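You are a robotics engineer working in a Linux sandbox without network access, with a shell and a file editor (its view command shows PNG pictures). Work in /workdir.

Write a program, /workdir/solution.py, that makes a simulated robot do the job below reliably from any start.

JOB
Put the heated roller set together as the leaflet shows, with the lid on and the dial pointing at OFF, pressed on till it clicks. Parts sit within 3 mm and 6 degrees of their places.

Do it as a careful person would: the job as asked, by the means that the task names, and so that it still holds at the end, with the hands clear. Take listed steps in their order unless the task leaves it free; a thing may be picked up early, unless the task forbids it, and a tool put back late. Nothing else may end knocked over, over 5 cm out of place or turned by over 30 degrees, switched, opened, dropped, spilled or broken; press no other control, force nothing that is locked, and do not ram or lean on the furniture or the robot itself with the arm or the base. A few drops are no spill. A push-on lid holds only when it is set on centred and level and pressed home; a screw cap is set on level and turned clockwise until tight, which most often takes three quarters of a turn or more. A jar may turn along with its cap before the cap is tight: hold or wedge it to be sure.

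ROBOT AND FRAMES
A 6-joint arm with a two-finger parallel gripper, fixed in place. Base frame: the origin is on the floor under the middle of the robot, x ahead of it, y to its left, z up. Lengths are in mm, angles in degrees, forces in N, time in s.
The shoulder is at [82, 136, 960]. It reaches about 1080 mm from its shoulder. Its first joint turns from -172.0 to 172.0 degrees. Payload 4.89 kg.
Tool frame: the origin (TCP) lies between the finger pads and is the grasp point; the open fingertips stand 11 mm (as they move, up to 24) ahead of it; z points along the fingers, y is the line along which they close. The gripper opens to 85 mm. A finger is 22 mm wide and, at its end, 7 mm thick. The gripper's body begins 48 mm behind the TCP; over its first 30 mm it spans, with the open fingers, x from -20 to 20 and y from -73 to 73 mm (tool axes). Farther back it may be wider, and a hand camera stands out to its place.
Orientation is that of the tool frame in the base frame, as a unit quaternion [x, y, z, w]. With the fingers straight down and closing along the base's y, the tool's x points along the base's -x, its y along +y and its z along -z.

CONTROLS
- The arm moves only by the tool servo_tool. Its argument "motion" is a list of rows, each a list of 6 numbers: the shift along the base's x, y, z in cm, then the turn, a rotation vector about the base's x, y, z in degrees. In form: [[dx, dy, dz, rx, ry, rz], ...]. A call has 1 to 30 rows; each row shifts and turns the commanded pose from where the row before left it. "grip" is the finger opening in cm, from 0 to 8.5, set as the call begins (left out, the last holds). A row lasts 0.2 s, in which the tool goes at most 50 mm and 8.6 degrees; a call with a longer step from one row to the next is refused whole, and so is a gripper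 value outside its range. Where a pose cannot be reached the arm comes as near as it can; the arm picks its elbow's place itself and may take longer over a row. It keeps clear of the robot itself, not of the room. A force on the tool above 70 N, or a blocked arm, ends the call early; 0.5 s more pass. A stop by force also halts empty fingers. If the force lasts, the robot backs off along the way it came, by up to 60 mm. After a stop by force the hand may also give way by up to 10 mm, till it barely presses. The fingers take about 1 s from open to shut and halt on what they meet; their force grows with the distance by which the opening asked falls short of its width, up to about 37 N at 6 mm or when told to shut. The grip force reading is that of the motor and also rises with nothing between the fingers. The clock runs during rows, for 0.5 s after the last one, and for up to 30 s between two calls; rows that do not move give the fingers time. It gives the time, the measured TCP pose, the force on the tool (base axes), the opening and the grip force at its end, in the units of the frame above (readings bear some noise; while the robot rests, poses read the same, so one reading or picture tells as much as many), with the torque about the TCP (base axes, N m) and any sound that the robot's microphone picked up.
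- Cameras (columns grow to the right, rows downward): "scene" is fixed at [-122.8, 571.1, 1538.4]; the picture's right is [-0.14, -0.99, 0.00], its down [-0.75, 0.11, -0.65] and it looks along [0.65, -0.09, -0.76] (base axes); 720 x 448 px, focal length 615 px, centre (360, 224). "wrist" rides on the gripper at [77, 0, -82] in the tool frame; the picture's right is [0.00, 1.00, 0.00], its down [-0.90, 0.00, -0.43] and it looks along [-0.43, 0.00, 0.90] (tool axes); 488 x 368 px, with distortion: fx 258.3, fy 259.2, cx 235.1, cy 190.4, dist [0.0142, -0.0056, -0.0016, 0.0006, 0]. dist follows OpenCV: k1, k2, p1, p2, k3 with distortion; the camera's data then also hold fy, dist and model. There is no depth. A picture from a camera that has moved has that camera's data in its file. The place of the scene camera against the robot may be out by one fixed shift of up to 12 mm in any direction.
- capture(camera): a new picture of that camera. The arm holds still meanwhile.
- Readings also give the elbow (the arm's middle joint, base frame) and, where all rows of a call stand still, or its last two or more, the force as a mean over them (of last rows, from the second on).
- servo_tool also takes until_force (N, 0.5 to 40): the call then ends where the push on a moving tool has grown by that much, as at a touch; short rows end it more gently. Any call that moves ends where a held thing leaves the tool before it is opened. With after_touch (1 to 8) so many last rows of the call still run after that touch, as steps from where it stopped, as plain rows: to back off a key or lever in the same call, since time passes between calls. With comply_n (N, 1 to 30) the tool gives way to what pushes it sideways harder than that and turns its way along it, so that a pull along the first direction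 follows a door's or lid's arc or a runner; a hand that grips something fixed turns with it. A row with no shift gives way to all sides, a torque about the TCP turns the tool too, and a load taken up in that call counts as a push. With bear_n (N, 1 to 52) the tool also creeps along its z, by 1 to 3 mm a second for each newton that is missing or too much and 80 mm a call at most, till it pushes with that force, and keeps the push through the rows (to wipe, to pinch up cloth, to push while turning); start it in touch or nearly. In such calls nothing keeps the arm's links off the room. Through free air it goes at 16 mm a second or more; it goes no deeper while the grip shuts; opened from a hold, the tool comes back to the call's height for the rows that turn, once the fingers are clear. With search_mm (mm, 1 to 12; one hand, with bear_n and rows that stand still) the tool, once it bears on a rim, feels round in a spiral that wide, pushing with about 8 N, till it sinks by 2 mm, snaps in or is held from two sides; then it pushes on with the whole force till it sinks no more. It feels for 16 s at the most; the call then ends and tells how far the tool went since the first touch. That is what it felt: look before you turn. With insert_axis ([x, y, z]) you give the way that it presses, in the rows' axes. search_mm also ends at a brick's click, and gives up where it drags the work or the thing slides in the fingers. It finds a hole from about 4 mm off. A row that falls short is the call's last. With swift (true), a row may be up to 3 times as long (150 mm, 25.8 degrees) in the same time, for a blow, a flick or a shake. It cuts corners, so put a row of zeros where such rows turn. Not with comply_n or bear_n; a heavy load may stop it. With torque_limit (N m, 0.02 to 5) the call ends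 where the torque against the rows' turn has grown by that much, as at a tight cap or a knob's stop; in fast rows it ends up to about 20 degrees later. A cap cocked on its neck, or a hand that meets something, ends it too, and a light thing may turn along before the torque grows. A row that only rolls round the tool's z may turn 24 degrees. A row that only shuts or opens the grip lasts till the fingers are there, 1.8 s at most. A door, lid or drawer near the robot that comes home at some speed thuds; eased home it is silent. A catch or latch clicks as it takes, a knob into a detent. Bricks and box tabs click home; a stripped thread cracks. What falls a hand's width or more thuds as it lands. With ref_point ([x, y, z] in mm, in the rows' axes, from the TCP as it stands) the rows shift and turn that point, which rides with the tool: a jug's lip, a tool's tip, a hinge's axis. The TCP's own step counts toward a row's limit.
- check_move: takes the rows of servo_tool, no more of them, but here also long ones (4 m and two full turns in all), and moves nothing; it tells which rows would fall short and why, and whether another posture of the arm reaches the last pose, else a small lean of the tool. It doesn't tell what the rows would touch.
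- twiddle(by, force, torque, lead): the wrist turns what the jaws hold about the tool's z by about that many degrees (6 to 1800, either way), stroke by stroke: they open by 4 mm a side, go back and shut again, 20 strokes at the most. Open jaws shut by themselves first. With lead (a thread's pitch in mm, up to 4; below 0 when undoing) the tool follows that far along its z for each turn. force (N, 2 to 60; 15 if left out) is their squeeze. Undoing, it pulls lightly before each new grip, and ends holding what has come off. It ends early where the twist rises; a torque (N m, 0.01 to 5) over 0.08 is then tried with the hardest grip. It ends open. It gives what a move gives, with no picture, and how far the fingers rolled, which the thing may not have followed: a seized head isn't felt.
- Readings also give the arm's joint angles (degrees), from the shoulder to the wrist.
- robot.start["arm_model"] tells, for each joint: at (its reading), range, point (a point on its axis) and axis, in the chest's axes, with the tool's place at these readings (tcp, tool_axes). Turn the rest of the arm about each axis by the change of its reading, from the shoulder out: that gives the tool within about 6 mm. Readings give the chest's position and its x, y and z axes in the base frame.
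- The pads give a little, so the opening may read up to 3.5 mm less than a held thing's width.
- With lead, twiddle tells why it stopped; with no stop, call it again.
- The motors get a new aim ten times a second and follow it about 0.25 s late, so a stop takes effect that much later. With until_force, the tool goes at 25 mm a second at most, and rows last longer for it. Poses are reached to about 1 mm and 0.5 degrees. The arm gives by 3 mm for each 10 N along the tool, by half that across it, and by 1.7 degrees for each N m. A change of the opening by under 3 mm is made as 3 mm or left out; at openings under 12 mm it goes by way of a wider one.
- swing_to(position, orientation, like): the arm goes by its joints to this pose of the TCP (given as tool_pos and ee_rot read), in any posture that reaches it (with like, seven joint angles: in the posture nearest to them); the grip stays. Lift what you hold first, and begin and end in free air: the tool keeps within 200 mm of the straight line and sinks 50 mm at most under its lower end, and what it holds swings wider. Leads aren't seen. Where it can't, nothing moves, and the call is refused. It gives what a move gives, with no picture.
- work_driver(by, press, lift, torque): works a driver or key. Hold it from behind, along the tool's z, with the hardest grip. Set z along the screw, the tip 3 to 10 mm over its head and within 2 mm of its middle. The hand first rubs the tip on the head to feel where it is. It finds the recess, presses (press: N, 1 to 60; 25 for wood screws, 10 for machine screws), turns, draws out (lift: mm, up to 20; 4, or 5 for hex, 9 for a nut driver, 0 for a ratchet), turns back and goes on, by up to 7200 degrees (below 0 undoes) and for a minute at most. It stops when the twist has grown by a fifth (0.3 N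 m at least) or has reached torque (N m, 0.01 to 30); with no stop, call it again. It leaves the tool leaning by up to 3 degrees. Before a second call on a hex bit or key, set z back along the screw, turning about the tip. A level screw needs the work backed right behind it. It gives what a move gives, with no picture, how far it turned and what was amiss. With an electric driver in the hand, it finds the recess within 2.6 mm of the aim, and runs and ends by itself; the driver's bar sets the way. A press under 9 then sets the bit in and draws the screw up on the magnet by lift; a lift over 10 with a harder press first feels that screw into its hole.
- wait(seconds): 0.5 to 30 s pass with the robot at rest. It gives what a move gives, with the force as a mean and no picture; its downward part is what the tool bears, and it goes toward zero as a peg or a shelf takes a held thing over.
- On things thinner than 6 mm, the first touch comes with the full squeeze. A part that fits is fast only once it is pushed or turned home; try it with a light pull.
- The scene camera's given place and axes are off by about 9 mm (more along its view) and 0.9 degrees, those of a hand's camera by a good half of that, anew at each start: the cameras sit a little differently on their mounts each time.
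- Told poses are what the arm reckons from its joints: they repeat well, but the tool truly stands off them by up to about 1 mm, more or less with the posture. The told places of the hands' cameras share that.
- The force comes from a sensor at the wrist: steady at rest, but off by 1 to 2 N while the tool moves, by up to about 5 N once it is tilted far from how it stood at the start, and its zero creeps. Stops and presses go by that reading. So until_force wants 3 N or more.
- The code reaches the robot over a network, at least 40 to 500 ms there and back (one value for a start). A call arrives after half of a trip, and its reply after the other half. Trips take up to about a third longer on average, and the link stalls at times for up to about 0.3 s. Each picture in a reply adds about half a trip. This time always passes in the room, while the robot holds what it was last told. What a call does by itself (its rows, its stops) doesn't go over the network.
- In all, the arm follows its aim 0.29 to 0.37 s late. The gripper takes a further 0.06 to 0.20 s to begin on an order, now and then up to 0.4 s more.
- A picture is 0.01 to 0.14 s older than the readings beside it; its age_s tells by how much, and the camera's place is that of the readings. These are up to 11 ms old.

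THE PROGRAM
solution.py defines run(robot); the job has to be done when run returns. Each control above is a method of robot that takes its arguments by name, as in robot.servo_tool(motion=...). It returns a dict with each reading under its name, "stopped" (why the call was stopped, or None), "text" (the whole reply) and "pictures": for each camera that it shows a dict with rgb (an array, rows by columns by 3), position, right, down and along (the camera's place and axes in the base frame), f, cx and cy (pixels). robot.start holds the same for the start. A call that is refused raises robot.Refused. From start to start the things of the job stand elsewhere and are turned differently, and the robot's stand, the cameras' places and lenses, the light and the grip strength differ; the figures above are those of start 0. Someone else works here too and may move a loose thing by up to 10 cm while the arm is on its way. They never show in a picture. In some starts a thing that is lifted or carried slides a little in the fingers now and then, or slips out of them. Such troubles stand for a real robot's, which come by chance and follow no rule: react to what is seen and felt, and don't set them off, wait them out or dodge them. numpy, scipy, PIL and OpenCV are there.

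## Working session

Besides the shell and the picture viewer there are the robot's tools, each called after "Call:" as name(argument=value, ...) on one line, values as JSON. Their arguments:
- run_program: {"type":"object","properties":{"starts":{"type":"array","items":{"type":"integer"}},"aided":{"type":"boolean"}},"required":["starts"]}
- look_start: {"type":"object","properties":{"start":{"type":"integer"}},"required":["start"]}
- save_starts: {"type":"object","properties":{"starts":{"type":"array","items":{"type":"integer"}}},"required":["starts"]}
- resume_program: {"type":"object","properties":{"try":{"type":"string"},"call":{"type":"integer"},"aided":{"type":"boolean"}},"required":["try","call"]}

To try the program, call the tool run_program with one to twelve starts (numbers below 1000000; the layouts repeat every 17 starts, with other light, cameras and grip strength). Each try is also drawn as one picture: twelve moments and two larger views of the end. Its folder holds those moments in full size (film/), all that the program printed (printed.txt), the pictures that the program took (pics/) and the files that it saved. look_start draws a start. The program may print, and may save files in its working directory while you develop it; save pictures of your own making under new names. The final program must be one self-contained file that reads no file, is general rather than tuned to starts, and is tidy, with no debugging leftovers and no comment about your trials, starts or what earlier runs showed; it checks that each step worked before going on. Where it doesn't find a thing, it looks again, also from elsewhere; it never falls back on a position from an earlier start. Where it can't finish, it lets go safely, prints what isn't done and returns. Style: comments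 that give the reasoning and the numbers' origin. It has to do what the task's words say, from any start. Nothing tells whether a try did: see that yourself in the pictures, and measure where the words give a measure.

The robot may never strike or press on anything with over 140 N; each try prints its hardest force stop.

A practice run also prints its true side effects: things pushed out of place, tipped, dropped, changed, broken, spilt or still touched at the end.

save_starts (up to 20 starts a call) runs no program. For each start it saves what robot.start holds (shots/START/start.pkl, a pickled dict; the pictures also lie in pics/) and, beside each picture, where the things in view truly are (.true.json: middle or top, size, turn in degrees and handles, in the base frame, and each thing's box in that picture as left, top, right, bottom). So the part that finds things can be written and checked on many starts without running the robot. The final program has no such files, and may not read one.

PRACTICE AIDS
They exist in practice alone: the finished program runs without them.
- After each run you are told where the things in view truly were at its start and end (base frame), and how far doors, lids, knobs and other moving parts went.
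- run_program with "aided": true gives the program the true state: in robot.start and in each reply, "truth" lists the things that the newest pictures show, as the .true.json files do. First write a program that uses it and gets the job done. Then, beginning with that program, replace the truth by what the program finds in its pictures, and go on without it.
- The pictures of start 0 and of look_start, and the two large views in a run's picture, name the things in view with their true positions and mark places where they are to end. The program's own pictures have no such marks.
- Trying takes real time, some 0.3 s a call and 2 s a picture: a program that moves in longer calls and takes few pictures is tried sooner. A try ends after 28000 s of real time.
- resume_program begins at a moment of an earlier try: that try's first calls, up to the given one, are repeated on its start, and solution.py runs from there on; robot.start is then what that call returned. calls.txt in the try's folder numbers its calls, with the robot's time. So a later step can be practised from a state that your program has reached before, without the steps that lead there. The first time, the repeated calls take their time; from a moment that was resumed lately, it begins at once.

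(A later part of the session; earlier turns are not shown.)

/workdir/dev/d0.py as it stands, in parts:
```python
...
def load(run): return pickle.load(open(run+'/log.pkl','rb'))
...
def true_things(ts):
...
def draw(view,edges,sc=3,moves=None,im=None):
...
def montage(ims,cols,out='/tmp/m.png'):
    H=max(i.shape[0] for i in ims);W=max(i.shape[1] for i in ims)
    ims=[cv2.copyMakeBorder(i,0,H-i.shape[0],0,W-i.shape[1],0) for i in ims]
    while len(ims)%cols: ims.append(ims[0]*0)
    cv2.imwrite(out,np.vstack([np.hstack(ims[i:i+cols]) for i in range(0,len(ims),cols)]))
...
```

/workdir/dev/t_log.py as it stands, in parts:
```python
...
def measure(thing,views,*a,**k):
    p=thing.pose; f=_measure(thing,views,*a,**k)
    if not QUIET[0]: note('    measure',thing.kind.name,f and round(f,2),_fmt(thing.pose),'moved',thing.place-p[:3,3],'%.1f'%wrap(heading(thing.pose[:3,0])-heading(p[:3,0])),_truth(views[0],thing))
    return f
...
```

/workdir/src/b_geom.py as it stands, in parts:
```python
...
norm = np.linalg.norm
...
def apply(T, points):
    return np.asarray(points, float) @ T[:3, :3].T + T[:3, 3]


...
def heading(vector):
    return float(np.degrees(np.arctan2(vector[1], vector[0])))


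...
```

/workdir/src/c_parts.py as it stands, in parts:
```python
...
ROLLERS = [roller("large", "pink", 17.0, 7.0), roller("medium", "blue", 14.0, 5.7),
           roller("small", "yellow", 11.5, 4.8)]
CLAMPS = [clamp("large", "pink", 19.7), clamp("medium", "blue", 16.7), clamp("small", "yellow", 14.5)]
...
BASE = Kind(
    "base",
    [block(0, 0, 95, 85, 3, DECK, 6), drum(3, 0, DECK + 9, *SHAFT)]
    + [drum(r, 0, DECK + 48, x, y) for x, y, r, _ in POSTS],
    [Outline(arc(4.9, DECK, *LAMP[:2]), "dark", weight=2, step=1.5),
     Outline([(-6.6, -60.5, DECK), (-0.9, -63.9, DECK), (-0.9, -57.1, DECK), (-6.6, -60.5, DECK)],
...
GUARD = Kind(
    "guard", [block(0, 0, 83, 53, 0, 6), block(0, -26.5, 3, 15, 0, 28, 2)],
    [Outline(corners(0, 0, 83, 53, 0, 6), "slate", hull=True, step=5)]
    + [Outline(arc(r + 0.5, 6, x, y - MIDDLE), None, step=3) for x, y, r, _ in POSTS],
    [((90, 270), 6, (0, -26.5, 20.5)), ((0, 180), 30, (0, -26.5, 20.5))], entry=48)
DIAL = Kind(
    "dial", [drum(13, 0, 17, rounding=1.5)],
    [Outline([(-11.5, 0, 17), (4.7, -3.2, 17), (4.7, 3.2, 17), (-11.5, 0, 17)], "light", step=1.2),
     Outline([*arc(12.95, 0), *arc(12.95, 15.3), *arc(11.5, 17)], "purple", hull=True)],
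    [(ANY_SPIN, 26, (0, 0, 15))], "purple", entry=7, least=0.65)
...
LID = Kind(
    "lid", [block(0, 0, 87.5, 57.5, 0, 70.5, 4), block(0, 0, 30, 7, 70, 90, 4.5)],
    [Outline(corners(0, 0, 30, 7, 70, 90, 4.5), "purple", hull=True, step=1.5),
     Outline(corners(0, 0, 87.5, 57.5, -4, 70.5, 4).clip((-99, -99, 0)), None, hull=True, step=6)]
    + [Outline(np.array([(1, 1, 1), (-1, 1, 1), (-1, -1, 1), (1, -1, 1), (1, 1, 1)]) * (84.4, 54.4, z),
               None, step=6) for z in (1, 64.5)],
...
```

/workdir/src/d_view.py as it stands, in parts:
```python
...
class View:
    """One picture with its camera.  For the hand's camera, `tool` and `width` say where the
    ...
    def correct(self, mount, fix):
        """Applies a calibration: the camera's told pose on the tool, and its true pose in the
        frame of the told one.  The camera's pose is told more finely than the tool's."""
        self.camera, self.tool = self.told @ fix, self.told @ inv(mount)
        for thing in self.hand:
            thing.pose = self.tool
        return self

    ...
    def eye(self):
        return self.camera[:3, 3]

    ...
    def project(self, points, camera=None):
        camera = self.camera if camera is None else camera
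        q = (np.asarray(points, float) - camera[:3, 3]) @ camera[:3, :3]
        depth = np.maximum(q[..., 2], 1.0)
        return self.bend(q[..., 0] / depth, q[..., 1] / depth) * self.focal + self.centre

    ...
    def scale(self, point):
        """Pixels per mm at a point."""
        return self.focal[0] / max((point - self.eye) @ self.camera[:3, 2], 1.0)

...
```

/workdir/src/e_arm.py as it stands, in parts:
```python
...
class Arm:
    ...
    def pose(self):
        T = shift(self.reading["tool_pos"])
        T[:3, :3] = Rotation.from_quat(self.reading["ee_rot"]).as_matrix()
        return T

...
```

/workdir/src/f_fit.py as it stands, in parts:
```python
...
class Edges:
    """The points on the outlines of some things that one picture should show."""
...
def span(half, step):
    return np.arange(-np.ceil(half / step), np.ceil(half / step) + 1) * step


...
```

```bash
cd /workdir; cut -c1-210 runs/012_start0/notes.txt
```

```text
  pic 0 #4 t6 look_at<survey<run lag [0.2 0.4 0.2]
  pic 1 #6 t9 look_at<scan<survey lag [ 0.4 -0.4  0.4]
  pic 2 #8 t12 look_at<scan<survey lag [0.5 0.1 0.4]
  pic 3 #10 t14 look_at<scan<survey lag [0.1 0.1 0. ]
  pic 4 #12 t17 look_at<scan<survey lag [ 0.3 -0.5 -0.2]
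  pic 5 #14 t20 look_at<scan<survey lag [-0.1 -0.2 -0.2]
  pic 6 #16 t22 look_at<scan<survey lag [ 0.1  0.2 -0.1]
    find base [(0.87, '(547.2 576.7 739.9 y39.6 t0.0)')]
    find large roller [(0.99, '(455.1 408.7 739.9 y68.8 t0.0)'), (0.98, '(369.1 534.7 740.0 y134.7 t0.0)')]
    find medium roller [(0.99, '(289.0 721.5 740.0 y116.6 t0.0)')]
    find small roller [(0.94, '(500.7 341.7 739.8 y112.2 t0.0)'), (0.93, '(261.3 645.6 739.9 y132.2 t0.0)')]
    find guard [(0.96, '(433.7 764.3 739.7 y-43.2 t0.0)'), (0.64, '(434.0 764.4 739.6 y136.8 t0.0)')]
    find lid [(0.69, '(712.2 454.2 739.6 y126.2 t0.0)')]
    find dial [(0.89, '(634.4 284.5 739.8 y-95.0 t0.0)')]
    find large clamp [(0.8, '(407.4 474.5 740.2 y-10.8 t0.0)'), (0.74, '(408.5 361.0 740.2 y105.0 t0.0)')]
    find medium clamp [(0.8, '(289.5 534.3 739.8 y-128.7 t0.0)'), (0.58, '(285.4 467.7 739.6 y94.8 t0.0)'), (0.56, '(411.0 474.4 740.8 y-27.0 t0.0)')]
    find small clamp [(0.82, '(283.1 468.9 740.6 y41.0 t0.0)'), (0.8, '(406.6 662.4 741.1 y-108.8 t0.0)')]
  pic 7 #19 t47 look_at<survey<run lag [0.1 0.4 0.1]
    measure base 0.93 (547.1 576.9 740.0 y39.6 t0.0) moved [-0.1  0.2  0.1] 0.0 err [ 0.1 -0.1  0. ] yaw -0.4 truetilt 0
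STEP 0 guard #19 t47
    plan cost 10 w 6 spin -90 lean 0 roll 8 spare 100 
  pic 8 #23 t52 take<f<do_step lag [ 0.4  0.4 -0.4]
    examine guard 0.93 (432.9 764.7 739.7 y-43.2 t0.0) moved [-0.8  0.4  0. ] -0.0 err [-1.1 -0.3 -0.3] yaw -0.2 truetilt 0
    measure small clamp 0.82 (405.4 663.6 740.9 y-110.8 t0.0) moved [-1.2  1.2 -0.2] -2.0 err [-0.8 -0.1  0.9] yaw -4.8 truetilt 0
  review -> True
    plan cost 10 w 6 spin -90 lean 0 roll 8 spare 100 
  pic 9 #30 t66 hold<take<f lag [ 0.5  0.5 -0.3]
    measure guard 0.97 (433.3 765.1 739.3 y-42.9 t0.0) moved [ 0.3  0.5 -0.4] 0.3 err [-0.7  0.1 -0.7] yaw 0.1 truetilt 0
    inhand 0.97 foot [-0.2 -0.   0.5] rot [-0.   0.1  0. ] H [-26.6  -0.   33.3] w 5.9
  take -> True
  pic 10 #35 t76 put<f<do_step lag [ 0.4 -0.1 -0. ]
    inhand 0.81 foot [-0.5  0.   0.6] rot [-0.1  0.2  0.1] H [-26.6  -0.   33.3] w 5.9
    grip same err [ 0.3 -0.1 -0.4] yaw 0.5 truetilt 0
    measure base 1.0 (547.4 577.1 739.7 y39.6 t0.0) moved [ 0.3  0.1 -0.3] 0.0 err [ 0.4  0.1 -0.3] yaw -0.4 truetilt 0
    #37 t82 [551.9, 572.3, 811.0] F [-1.1, -0.1, 2.1] w 5.9 {'until_force': 6.0} ['stopped in row 18: TOUCH']
  put -> True
  pic 11 #42 t89 seated<f<do_step lag [ 0.2 -0.  -0.2]
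    measure base 0.88 (547.3 577.3 739.3 y39.5 t0.0) moved [-0.1  0.3 -0.4] -0.1 err [ 0.3  0.3 -0.7] yaw -0.5 truetilt 0
    measure guard 0.79 (535.1 593.0 777.0 y39.6 t0.0) moved [ 0.1  0.  -0.2] 0.1 err [ 0.1 -0.  -1. ] yaw -0.4 truetilt 0
  seated -> True
STEP 1 medium roller #42 t89
    plan cost 5 w 28 spin 130 lean 0 roll -4 spare 167 
  pic 12 #46 t95 take<f<do_step lag [-0.   0.2 -0.1]
    examine medium roller 0.98 (289.1 722.3 739.5 y116.5 t0.0) moved [ 0.1  0.8 -0.5] -0.1 err [ 0.1  0.3 -0.5] yaw 66.5 truetilt 0
    measure small roller 0.9 (261.2 646.1 739.8 y135.4 t0.0) moved [-0.2  0.5 -0.1] 3.2 err [ 0.2  0.1 -0.2] yaw -146.6 truetilt 0
    measure small clamp 0.87 (405.5 663.4 740.7 y-109.1 t0.0) moved [-1.   1.  -0.4] -0.3 err [-0.6 -0.2  0.7] yaw -3.1 truetilt 0
  review -> True
    plan cost 5 w 28 spin 130 lean 0 roll -4 spare 167 
  take -> False
    plan cost 5 w 28 spin 130 lean 0 roll -4 spare 167 
  pic 13 #57 t116 take<f<do_step lag [ 0.2 -0.1  0.3]
    examine medium roller 0.05 (298.2 718.6 739.5 y116.4 t0.0) moved [ 9.1 -3.7 -0. ] -0.1 err [-40.8 -35.4  -0.5] yaw 66.4 truetilt 0
    measure small roller 0.85 (261.1 646.0 739.8 y134.9 t0.0) moved [-0.2  0.5 -0.1] 2.7 err [ 0.1  0.  -0.2] yaw -147.1 truetilt 0
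    measure small clamp 0.84 (405.5 663.4 740.5 y-108.8 t0.0) moved [-1.1  0.9 -0.6] 0.0 err [-0.7 -0.2  0.5] yaw -2.8 truetilt 0
    find medium roller [(1.0, '(339.3 754.2 739.4 y49.9 t0.0)')]
  review -> False
  take -> False
    plan cost 5 w 28 spin -170 lean 0 roll 0 spare 120 
  pic 14 #60 t119 take<f<do_step lag [0.1 0.  0.4]
    examine medium roller 0.94 (339.2 754.2 739.0 y50.5 t0.0) moved [-0.1 -0.  -0.4] 0.6 err [ 0.2  0.2 -1. ] yaw 0.5 truetilt 0
    measure small clamp 0.86 (405.2 663.5 740.8 y-104.8 t0.0) moved [-1.4  1.  -0.3] 4.0 err [-0.9 -0.   0.8] yaw 1.2 truetilt 0
  review -> True
    plan cost 5 w 28 spin -170 lean 0 roll -0 spare 120 
  pic 15 #67 t132 hold<take<f lag [0.2 0.2 1.3]
    measure medium roller 0.83 (339.5 754.4 739.0 y50.1 t0.0) moved [0.2 0.3 0. ] -0.3 err [ 0.5  0.4 -1. ] yaw 0.1 truetilt 0
    inhand 0.89 foot [ 0.1 -0.   0.4] rot [ 0.   0.5 -0. ] H [ 0.1 -0.2 58.7] w 27.6
  take -> True
  pic 16 #71 t139 put<f<do_step lag [0.4 0.3 0.4]
    inhand 0.83 foot [ 1.1 -0.1 -0.2] rot [0.1 1.  0. ] H [ 0.1 -0.2 58.7] w 27.6
    grip same err [ 0.2  0.4 -0.3] yaw -0.3 truetilt 0
    measure base 0.9 (547.2 577.0 740.0 y39.5 t0.0) moved [-0.1 -0.3  0.8] -0.1 err [0.2 0.  0. ] yaw -0.5 truetilt 0
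    #73 t145 [518.2, 612.7, 841.7] F [0.0, 0.7, 1.0] w 27.6 {'until_force': 6.0} ['stopped in row 16: TOUCH']
  put -> True
  pic 17 #78 t151 seated<f<do_step lag [-0.   0.  -0.6]
    measure base 0.94 (547.3 576.8 739.4 y39.6 t0.0) moved [ 0.2 -0.2 -0.6] 0.1 err [ 0.3 -0.2 -0.6] yaw -0.4 truetilt 0
    measure medium roller 1.0 (517.7 612.1 783.8 y28.7 t0.0) moved [-0.4 -0.3  0.4] -1.1 err [-0.3  0.1 -0.2] yaw -1.3 truetilt 0
  seated -> True
STEP 2 large roller #78 t151
    plan cost 5 w 34 spin 90 lean 0 roll 3 spare 308 
  pic 18 #82 t157 take<f<do_step lag [0.4 0.  0. ]
    examine large roller 0.92 (369.2 535.0 739.5 y134.7 t0.0) moved [ 0.1  0.4 -0.5] 0.1 err [ 0.2  0.  -0.5] yaw 173.7 truetilt 0
    measure large roller 0.92 (455.2 408.7 739.7 y70.5 t0.0) moved [ 0.1 -0.1 -0.2] 1.6 err [ 0.2 -0.3 -0.3] yaw -109.5 truetilt 0
    measure small roller 0.95 (261.2 645.8 739.8 y133.5 t0.0) moved [-0.1  0.2 -0.1] 1.3 err [ 0.2 -0.2 -0.2] yaw -148.5 truetilt 0
    measure medium clamp 0.84 (289.4 534.3 740.9 y-129.9 t0.0) moved [-0.1  0.1  1. ] -1.2 err [ 0.2 -1.1  0.9] yaw -1.9 truetilt 0
    measure small clamp 0.75 (405.9 662.5 740.9 y-105.1 t0.0) moved [-0.7  0.  -0.2] 3.7 err [-0.2 -1.   0.9] yaw 0.9 truetilt 0
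    measure large clamp 0.81 (406.8 474.6 740.7 y-13.0 t0.0) moved [-0.7  0.1  0.6] -2.2 err [-0.7  0.2  0.7] yaw 1.0 truetilt 0
  review -> True
    plan cost 5 w 34 spin 90 lean 0 roll 3 spare 308 
  pic 19 #89 t170 hold<take<f lag [0.3 0.7 1.2]
    measure large roller 0.85 (369.4 535.2 739.3 y134.5 t0.0) moved [ 0.3  0.1 -0.2] -0.2 err [ 0.4  0.2 -0.7] yaw 173.5 truetilt 0
    inhand 0.91 foot [-0.4 -0.1  1.1] rot [ 0.1  0.5 -0. ] H [ 0.6 -0.2 58.3] w 33.5
  take -> True
  pic 20 #93 t176 put<f<do_step lag [0.3 0.3 0.8]
    inhand 0.88 foot [ 0.6 -0.1  0.6] rot [0.1 1.1 0. ] H [ 0.6 -0.2 58.3] w 33.5
    grip same err [ 0.6  0.3 -1. ] yaw 173.9 truetilt 0
    measure base 0.89 (547.0 576.9 739.9 y39.6 t0.0) moved [-0.4  0.1  0.5] -0.0 err [-0.  -0.1 -0.1] yaw -0.4 truetilt 0
    #95 t182 [476.5, 579.2, 841.3] F [-0.1, -0.1, 0.1] w 33.5 {'until_force': 6.0} ['stopped in row 16: TOUCH']
  put -> True
  pic 21 #100 t189 seated<f<do_step lag [0.1 0.6 0.1]
    measure base 0.95 (547.0 576.5 739.8 y39.7 t0.0) moved [ 0.  -0.4 -0.1] 0.1 err [-0.  -0.5 -0.2] yaw -0.3 truetilt 0
    measure large roller 1.0 (475.8 578.1 784.2 y130.7 t0.0) moved [-0.4 -0.2  0.4] 0.7 err [-0.2 -0.9  0.2] yaw 174.7 truetilt 0
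  seated -> True
STEP 3 large roller #100 t189
    plan cost 5 w 34 spin 140 lean 0 roll 3 spare 358 
  pic 22 #104 t194 take<f<do_step lag [ 0.3  0.7 -0.2]
    examine large roller 0.96 (455.1 409.0 739.5 y69.8 t0.0) moved [ 0.   0.3 -0.4] 0.9 err [ 0.1  0.  -0.5] yaw -110.2 truetilt 0
    measure small roller 0.99 (500.6 341.8 739.7 y111.7 t0.0) moved [-0.1  0.1 -0.1] -0.6 err [-0.4 -0.2 -0.3] yaw 129.7 truetilt 0
    measure large clamp 0.83 (406.8 473.6 741.3 y-12.5 t0.0) moved [-0.7 -1.   1.2] -1.7 err [-0.7 -0.9  1.3] yaw 1.5 truetilt 0
    measure large clamp 0.85 (408.2 361.4 741.0 y106.2 t0.0) moved [-0.3  0.4  0.8] 1.1 err [-0.3 -0.3  1. ] yaw 1.2 truetilt 0
  review -> True
    plan cost 5 w 34 spin 140 lean 0 roll 3 spare 358 
  pic 23 #111 t207 hold<take<f lag [0.4 0.6 0.7]
    measure large roller 0.82 (455.2 409.2 739.4 y70.6 t0.0) moved [ 0.1  0.  -0.1] 0.9 err [ 0.2  0.2 -0.6] yaw -109.4 truetilt 0
    inhand 0.87 foot [-0.2 -0.1  1. ] rot [ 0.   0.8 -0. ] H [ 0.7 -0.2 57.7] w 34.1
  take -> True
  pic 24 #115 t214 put<f<do_step lag [0.2 0.4 0.1]
    inhand 0.88 foot [ 0.5 -0.1  0.8] rot [ 0.   1.3 -0. ] H [ 0.7 -0.2 57.7] w 34.1
    grip same err [ 0.3  0.  -1. ] yaw -110.0 truetilt 0
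    measure base 0.93 (547.2 576.9 739.9 y39.6 t0.0) moved [0.2 0.5 0.2] -0.1 err [ 0.2 -0.1 -0.1] yaw -0.4 truetilt 0
    #117 t220 [560.2, 648.3, 841.1] F [-0.2, 0.2, 0.6] w 34.1 {'until_force': 6.0} ['stopped in row 16: TOUCH']
  put -> True
  pic 25 #122 t227 seated<f<do_step lag [ 0.4  0.7 -0.5]
    measure base 0.93 (547.2 576.9 739.7 y39.5 t0.0) moved [ 0.   0.  -0.2] -0.1 err [ 0.2 -0.1 -0.3] yaw -0.5 truetilt 0
    measure large roller 1.0 (559.5 647.6 784.0 y77.6 t0.0) moved [-0.2 -0.4  0.3] -2.2 err [-0.5 -0.4  0. ] yaw -112.4 truetilt 0
  seated -> True
STEP 4 medium clamp #122 t227
    plan cost 15 w 33 spin -125 lean 0 roll 127 spare 347 
  pic 26 #126 t235 take<f<do_step lag [0.6 0.3 0.1]
    examine medium clamp 0.85 (289.2 534.7 740.5 y-122.8 t0.0) moved [-0.3  0.5  0.7] 5.8 err [ 0.1 -0.5  0.5] yaw 5.2 truetilt 0
    measure small clamp 0.82 (282.8 469.5 740.6 y38.6 t0.0) moved [-0.3  0.6  0.1] -2.4 err [-0.4  0.   0.6] yaw 2.6 truetilt 0
    measure small clamp 0.92 (405.9 662.9 740.7 y-109.8 t0.0) moved [-0.7  0.5 -0.4] -1.0 err [-0.3 -0.8  0.7] yaw -3.8 truetilt 0
    measure large clamp 0.85 (406.4 474.2 740.2 y-12.5 t0.0) moved [-1.  -0.3  0. ] -1.7 err [-1.  -0.2  0.2] yaw 1.5 truetilt 0
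  review -> True
    plan cost 15 w 33 spin -125 lean 0 roll 121 spare 347 
  pic 27 #133 t248 hold<take<f lag [-0.   0.9  0.5]
    measure medium clamp 0.73 (289.4 535.6 740.5 y-124.6 t0.0) moved [-0.2  0.8  0. ] -1.7 err [0.2 0.4 0.5] yaw 3.4 truetilt 0
    inhand 0.68 foot [-2.   0.1  5.4] rot [ 0.1  2.4 -0.1] H [-0.   0.1 40.5] w 33.2
  take -> True
  pic 28 #137 t259 put<f<do_step lag [0.3 1.5 0.5]
    inhand 0.75 foot [ 0.1  0.1 -0. ] rot [ 0.  -0.   0.1] H [-0.   0.1 40.5] w 33.2
    grip SLID foot [ 2.3 -0.  -5.3] rot [-0.1 -2.5  0.2] err [ 0.2 -3.8  6. ] yaw 3.7 truetilt 0
    measure base 0.93 (547.2 577.1 739.7 y39.6 t0.0) moved [ 0.   0.2 -0. ] 0.1 err [ 0.2  0.1 -0.3] yaw -0.4 truetilt 0
  pic 29 #139 t260 put<f<do_step lag [0.6 1.3 0.6]
    inhand 0.76 foot [-2.3  0.1  5.3] rot [0.  2.4 0. ] H [ 2.3  0.1 35.2] w 33.2
    grip same err [-0.2 -3.2  6.3] yaw 3.7 truetilt 3
    measure base 0.95 (547.2 576.9 739.8 y39.7 t0.0) moved [-0.  -0.2  0.1] 0.0 err [ 0.2 -0.1 -0.2] yaw -0.3 truetilt 0
    #141 t263 [517.8, 618.1, 880.5] F [0.3, 0.0, 1.0] w 33.2 {'until_force': 6.0} ['stopped in row 4: TOUCH']
  pic 30 #145 t268 put<f<do_step lag [0.6 1.2 0.1]
    inhand 0.76 foot [-2.1  0.1  5.2] rot [0.  2.6 0. ] H [ 2.3  0.1 35.2] w 33.2
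    grip same err [-0.2 -3.2  6.1] yaw 3.7 truetilt 3
    measure base 0.95 (547.2 576.9 739.7 y39.7 t0.0) moved [ 0.  -0.  -0.1] -0.0 err [ 0.2 -0.1 -0.3] yaw -0.3 truetilt 0
    #147 t271 [518.1, 617.2, 880.4] F [0.2, 0.3, 1.3] w 33.2 {'until_force': 6.0} ['stopped in row 4: TOUCH']
  pic 31 #151 t275 put<f<do_step lag [0.7 0.6 0.1]
    inhand 0.75 foot [-2.2  0.1  5.3] rot [0.  2.7 0. ] H [ 2.3  0.1 35.2] w 33.2
    grip same err [-0.  -2.9  5.9] yaw 3.7 truetilt 3
    measure base 0.94 (547.3 577.0 739.6 y39.7 t0.0) moved [ 0.1  0.1 -0.1] 0.0 err [ 0.3  0.  -0.4] yaw -0.3 truetilt 0
    #153 t278 [518.1, 617.1, 880.4] F [-0.1, 0.3, 1.2] w 33.2 {'until_force': 6.0} ['stopped in row 4: TOUCH']
  put -> False
```

```bash
cd /workdir; cat >> dev/d0.py <<'E'
KINDS={k.name:k for k in [BASE,GUARD,DIAL,LID,*ROLLERS,*CLAMPS]}
def view_of(l):
    v=View(l['pic'],l['tool'],l['width'])
    return v.correct(*l['cal']) if l['cal'] else v
def crop(im,view,point,half,sc):
    c=view.project(point); x,y=int(c[0]*sc),int(c[1]*sc); h=int(half*view.scale(point)*sc)
    im=cv2.copyMakeBorder(im,h,h,h,h,0); return im[y:y+2*h,x:x+2*h]
def big(view,sc): return cv2.resize(view.rgb.astype(np.uint8)[:,:,::-1],None,fx=sc,fy=sc,interpolation=cv2.INTER_CUBIC)
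E
cat > /tmp/a.py <<'E'
exec(open('/workdir/dev/d0.py').read())
ims=[]
for run,idx in (('012_start0',(26,27,28)),('012_start2',None)):
    L=load('/workdir/runs/'+run)['log']
    idx=idx or [i for i,l in enumerate(L) if 'clamp' in l['name']][:3]
    H=L[idx[2]]['in_hand']
    for n,i in enumerate(idx):
        l=L[i]; v=view_of(l)
        P=v.tool@H if n else view_of(L[idx[1]]).tool@H
        ims.append(cv2.resize(crop(big(v,5),v,apply(P,[0,0,20]),30,5),(560,560),interpolation=cv2.INTER_CUBIC))
montage(ims,3)
E
python /tmp/a.py
```

```text
(no output)
```

View /tmp/m.png

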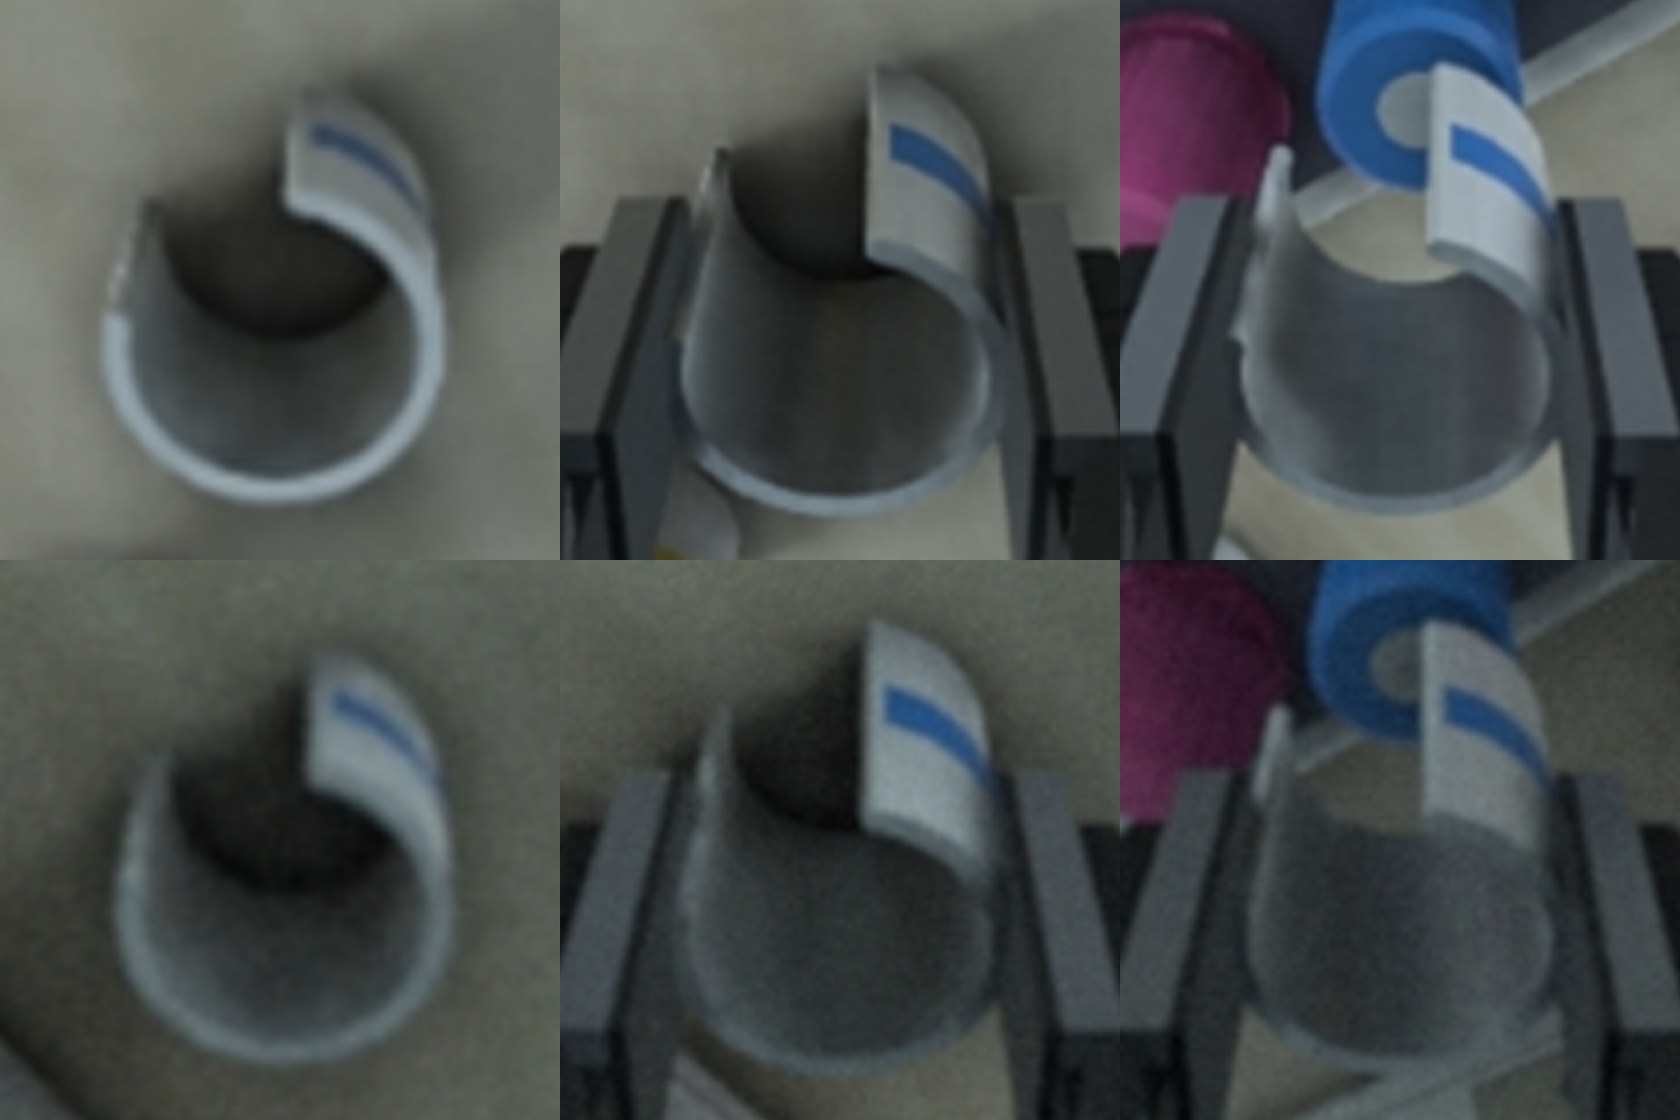

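```bash
cd /workdir; cat /tmp/dim2.py | head -40; ls runs/004_start0 | head -30; cat > /tmp/a.py <<'E'
exec(open('/workdir/dev/d0.py').read())
cal=load('/workdir/runs/012_start0')['log'][-1]['cal']
def v6(n,w):
    r=pickle.load(open(f'/workdir/runs/006_start0/{n}.pkl','rb')); return View(r['pictures']['wrist'],np.eye(4),w).correct(*cal),r['truth']
ims=[]
for nm,k in (('cM',1),('cL1',0),('cL2',0),('cS1',2)):
    K=CLAMPS[k]; w=2*K.radius
    vs=[v6(nm+'_'+s,w+20)[0] for s in 'ab']; tr=v6(nm+'_a',w)[1]
    th=min([t for t in true_things(tr) if t.kind is K],key=lambda t:norm(t.place-vs[1].tool[:3,3]))
    p=th.pose; f=measure(th,vs,[],1,span(4,2)); print(nm,f,th.place-p[:3,3],heading(th.pose[:3,0])-heading(p[:3,0]))
    for v in vs:
        ims.append(cv2.resize(crop(draw(v,[Edges(v,[th])],6),v,apply(th.pose,[0,0,20]),K.radius+12,6),(480,480),interpolation=cv2.INTER_AREA))
montage(ims,4)
E
python /tmp/a.py
```

```text
exec(open('/workdir/dev/d0.py').read())
mount,fix,z=pickle.load(open('/tmp/fix.pkl','rb'))[SURV[0]]
sets=[views_of(r)[:3] for r in SURV]
vs=[]
for f in sorted(glob.glob('/workdir/runs/004_start0/*.pkl'))+glob.glob('/workdir/runs/006_start0/lid_[ab].pkl'):
    p=pickle.load(open(f,'rb'))['pictures']['wrist']; vs.append(View(p,np.eye(4),34 if 'lid' in f else 85).correct(mount,fix))
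sets.append((vs,views_of(SURV[0])[1],740))
def tune(kind,build,p,least,steps=(1,.5,.25),refit=None):
    data=[]
    for vs,th,z in sets:
        for x in th:
            if x.kind is kind:
                V=[v for v in vs if v.scale(x.place+x.kind.height*UP)>least and v.inside(v.project(x.place+x.kind.middle),20)]
                if V: data.append((x,V))
    def score(p):
        k=build(p); s=n=0
        for x,V in data:
            for v in V:
                e=Edges(v,[Thing(k,x.pose)])
                if len(e.points): c,m=e.evidence(v.project(e.points)[None]); s+=(np.sqrt(c)*np.sqrt(m)).sum(); n+=m.size
        return s/n
    p=np.array(p,float)
    for st in steps:
        if refit:
            for x,V in data: x.pose=settle([Edges(v,[Thing(build(p),x.pose)]) for v in V],x.pose,(1,1,.1,0,0,1))[0]@x.pose
        best=score(p)
        for rep in range(4):
            ch=False
            for i in range(len(p)):
                for d in (st,-st):
                    q=p.copy();q[i]+=d; s=score(q)
                    if s>best: best,p,ch=s,q,True; break
            if not ch: break
        print(kind.name,sum(len(V) for _,V in data),p,round(best,4))
    return p
tune(LID,lambda p:Kind('l',[block(0,0,p[0],p[1],p[2],p[3],p[4])],[Outline(corners(0,0,p[0],p[1],p[2],p[3],p[4]),'purple',hull=True)]),[29,7,70,90,3],1.2,refit=1)
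tune(LID,lambda p:Kind('l',[block(0,0,p[0],p[1],-p[3],p[2],p[3])],[Outline([q for q in corners(0,0,p[0],p[1],-p[3],p[2],p[3])*1.0 if q[2]>-.01],None,hull=True,step=6)]),[87,57,70,4],1.2)
rect=lambda a,b,z:[(a,b,z),(-a,b,z),(-a,-b,z),(a,-b,z),(a,b,z)]
tune(LID,lambda p:Kind('l',[drum(1,80,81)],[Outline(rect(*p),None,step=6)]),[85.5,55.5,0],1.2)
tune(LID,lambda p:Kind('l',[drum(1,80,81)],[Outline(rect(*p),None,step=6)]),[85,55,66],1.2)
base0.pkl
base1.pkl
base10.pkl
base11.pkl
base2.pkl
base3.pkl
base4.pkl
base5.pkl
base6.pkl
base7.pkl
base8.pkl
base9.pkl
calls.txt
film
film.png
p12.pkl
p13.pkl
p14.pkl
p15.pkl
p16.pkl
p17.pkl
p18.pkl
p19.pkl
p20.pkl
p21.pkl
p22.pkl
p23.pkl
p24.pkl
p25.pkl
p26.pkl
cM 0.8110005633110987 [-0.82 -0.17  0.76] 0.9733596535858027
cL1 0.816684853590243 [-0.65 -1.1   1.35] 0.02777817502294866
cL2 0.8842687352478023 [-1.16 -0.43  1.28] 0.04029883535957879
cS1 0.8241286338465872 [-0.25 -0.24 -0.23] 1.3514505688650758
```

View /tmp/m.png

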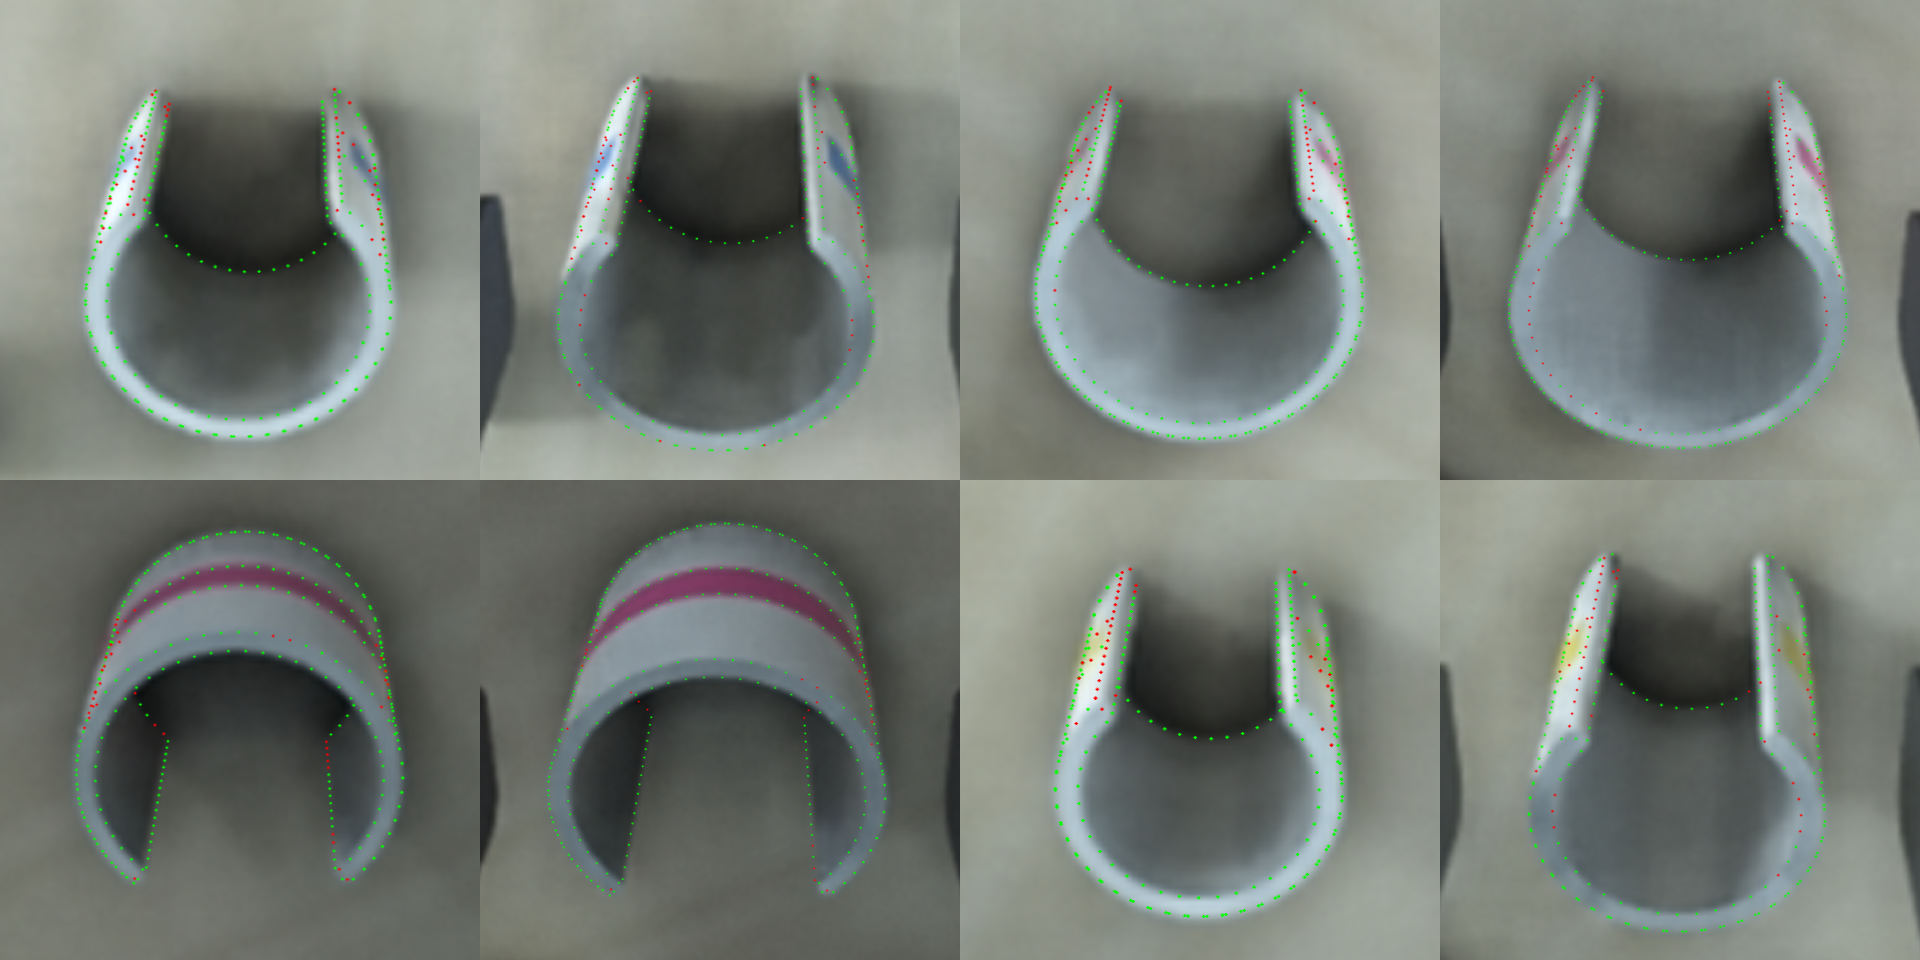

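```bash
cd /workdir; grep -v -e "measure base" -e "review" -e "find " runs/012_start2/notes.txt | cut -c1-230 | grep -A200 "STEP 0" | grep -e STEP -e inhand -e grip -e '#.*F' -e spiral -e plan
```

```text
STEP 0 guard #19 t52
    plan cost 9 w 6 spin -90 lean 0 roll 19 spare 60 
    plan cost 9 w 6 spin -90 lean 0 roll 19 spare 61 
    inhand 0.92 foot [-0.1 -0.   0.2] rot [-0.   0.1 -0. ] H [-27.2  -0.   34.1] w 5.9
    inhand 0.85 foot [0.  0.  2.5] rot [ 0.1  3.3 -0.2] H [-27.2  -0.   34.1] w 5.9
    grip SLID foot [0.1 0.  2.3] rot [ 0.1  3.2 -0.1] err [ 0.4  0.7 -1. ] yaw 0.1 truetilt 3
    #36 t91 [797.6, 188.0, 812.4] F [1.2, 0.9, 1.3] w 5.9 {'until_force': 6.0} ['stopped in row 18: TOUCH']
STEP 1 medium roller #41 t99
    plan cost 5 w 28 spin 110 lean 0 roll -4 spare 224 
    plan cost 5 w 28 spin 110 lean 0 roll -4 spare 224 
    inhand 0.87 foot [-0.4  0.   1.3] rot [-0.   0.8 -0. ] H [-0.1  0.2 58.5] w 27.6
    inhand 0.80 foot [-2.8 -0.1  0.9] rot [ 0.  -1.8  0. ] H [-0.1  0.2 58.5] w 27.6
    grip SLID foot [-2.3 -0.1 -0.3] rot [ 0.  -2.6  0. ] err [1.9 0.5 0.4] yaw 150.0 truetilt 0
    #58 t138 [853.0, 192.9, 842.6] F [0.8, -0.4, 1.0] w 27.6 {'until_force': 6.0} ['stopped in row 16: TOUCH']
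STEP 2 large roller #63 t145
    plan cost 5 w 34 spin 50 lean 0 roll 3 spare 255 
    plan cost 5 w 34 spin 50 lean 0 roll 2 spare 255 
    inhand 0.87 foot [-0.1 -0.   0.9] rot [-0.   0.7 -0. ] H [ 0.6  0.1 57.7] w 33.6
    inhand 0.84 foot [ 0.5 -0.   1. ] rot [ 0.   1.5 -0. ] H [ 0.6  0.1 57.7] w 33.6
    grip same err [ 0.3  0.7 -0.2] yaw 120.1 truetilt 0
    #80 t183 [848.6, 246.2, 841.8] F [1.1, 0.4, 1.3] w 33.6 {'until_force': 6.0} ['stopped in row 16: TOUCH']
STEP 3 large roller #85 t190
    plan cost 5 w 34 spin 90 lean 0 roll 4 spare 277 
    plan cost 5 w 34 spin 90 lean 0 roll 4 spare 277 
    inhand 0.92 foot [-0.7 -0.   1.7] rot [-0.   0.9  0. ] H [ 0.6 -0.  58.2] w 33.6
    inhand 0.82 foot [-0.   0.   1.5] rot [-0.   1.3 -0. ] H [ 0.6 -0.  58.2] w 33.6
    grip same err [0.3 0.9 0.4] yaw -52.9 truetilt 0
    #102 t228 [856.8, 138.4, 842.5] F [1.0, -0.1, 1.0] w 33.6 {'until_force': 6.0} ['stopped in row 16: TOUCH']
STEP 4 medium clamp #107 t236
    plan cost 15 w 33 spin -125 lean 0 roll -51 spare 286 
    plan cost 15 w 33 spin -125 lean 0 roll -51 spare 286 
    inhand 0.82 foot [-1.3  0.1  1.3] rot [-0.  -0.3 -0.1] H [ 2.  -0.1 40.5] w 33.6
    inhand 0.74 foot [-0.4 -0.1  0.7] rot [ 0.  -0.1  0. ] H [ 2.  -0.1 40.5] w 33.6
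    grip same err [-1.6  1.9  2.7] yaw 2.2 truetilt 0
    #124 t273 [853.1, 191.5, 881.5] F [0.4, 0.2, 0.4] w 33.6 {'until_force': 6.0} ['stopped in row 6: TOUCH']
    #126 t286 [851.4, 193.7, 831.2] F [1.2, -1.1, 0.9] w 33.6 {'bear_n': 8, 'search_mm': 4, 'insert_axis': [0, 0, -1]} ['the tool went since the first touch: [-2.5, 2.0, 0.1]', 'stopped in row 2: it sank and bears again, or is hel
  spiral -> 
    #128 t289 [851.5, 193.6, 831.2] F [1.2, -0.3, 0.5] w 33.6 {'until_force': 6.0} ['stopped in row 3: TOUCH']
    inhand 0.63 foot [ 0.2 -0.2 -0.5] rot [-0.  -0.2  0.1] H [ 2.  -0.1 40.5] w 33.6
    grip SLID foot [ 1.4 -0.3 -1.8] rot [0.  0.1 0.1] err [-3.4  1.9  4.9] yaw 2.2 truetilt 0
    #135 t302 [855.0, 191.3, 873.3] F [1.1, 0.8, 1.6] w 33.6 {'until_force': 6.0} ['stopped in row 7: TOUCH']
    #137 t311 [851.6, 192.0, 831.2] F [0.3, 0.6, 2.0] w 33.6 {'bear_n': 8, 'search_mm': 4, 'insert_axis': [0, 0, -1]} ['the tool went since the first touch: [-3.5, 0.8, -42.0]', 'stopped in row 2: it sank and bears again, or is he
  spiral -> 
    #139 t314 [851.7, 191.9, 831.2] F [0.4, 0.6, 1.1] w 33.6 {'until_force': 6.0} ['stopped in row 3: TOUCH']
    inhand 0.73 foot [-1.8  0.1  2.7] rot [-0.   0.2 -0. ] H [ 3.4 -0.4 38.6] w 33.6
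    grip SLID foot [-0.6  0.   1.4] rot [0.  0.5 0. ] err [-2.8  1.8  2.9] yaw 2.2 truetilt 0
    #146 t327 [854.4, 191.4, 881.9] F [-0.3, -0.1, -0.2] w 33.6 {'until_force': 6.0} ['stopped in row 6: TOUCH']
    #148 t336 [852.7, 190.8, 831.2] F [0.4, 0.5, 1.4] w 33.6 {'bear_n': 8, 'search_mm': 4, 'insert_axis': [0, 0, -1]} ['the tool went since the first touch: [-1.2, -0.6, -50.3]', 'stopped in row 2: it sank and bears again, or is h
  spiral -> 
    #150 t339 [852.8, 191.1, 831.2] F [0.7, 0.3, 1.1] w 33.6 {'until_force': 6.0} ['stopped in row 3: TOUCH']
```

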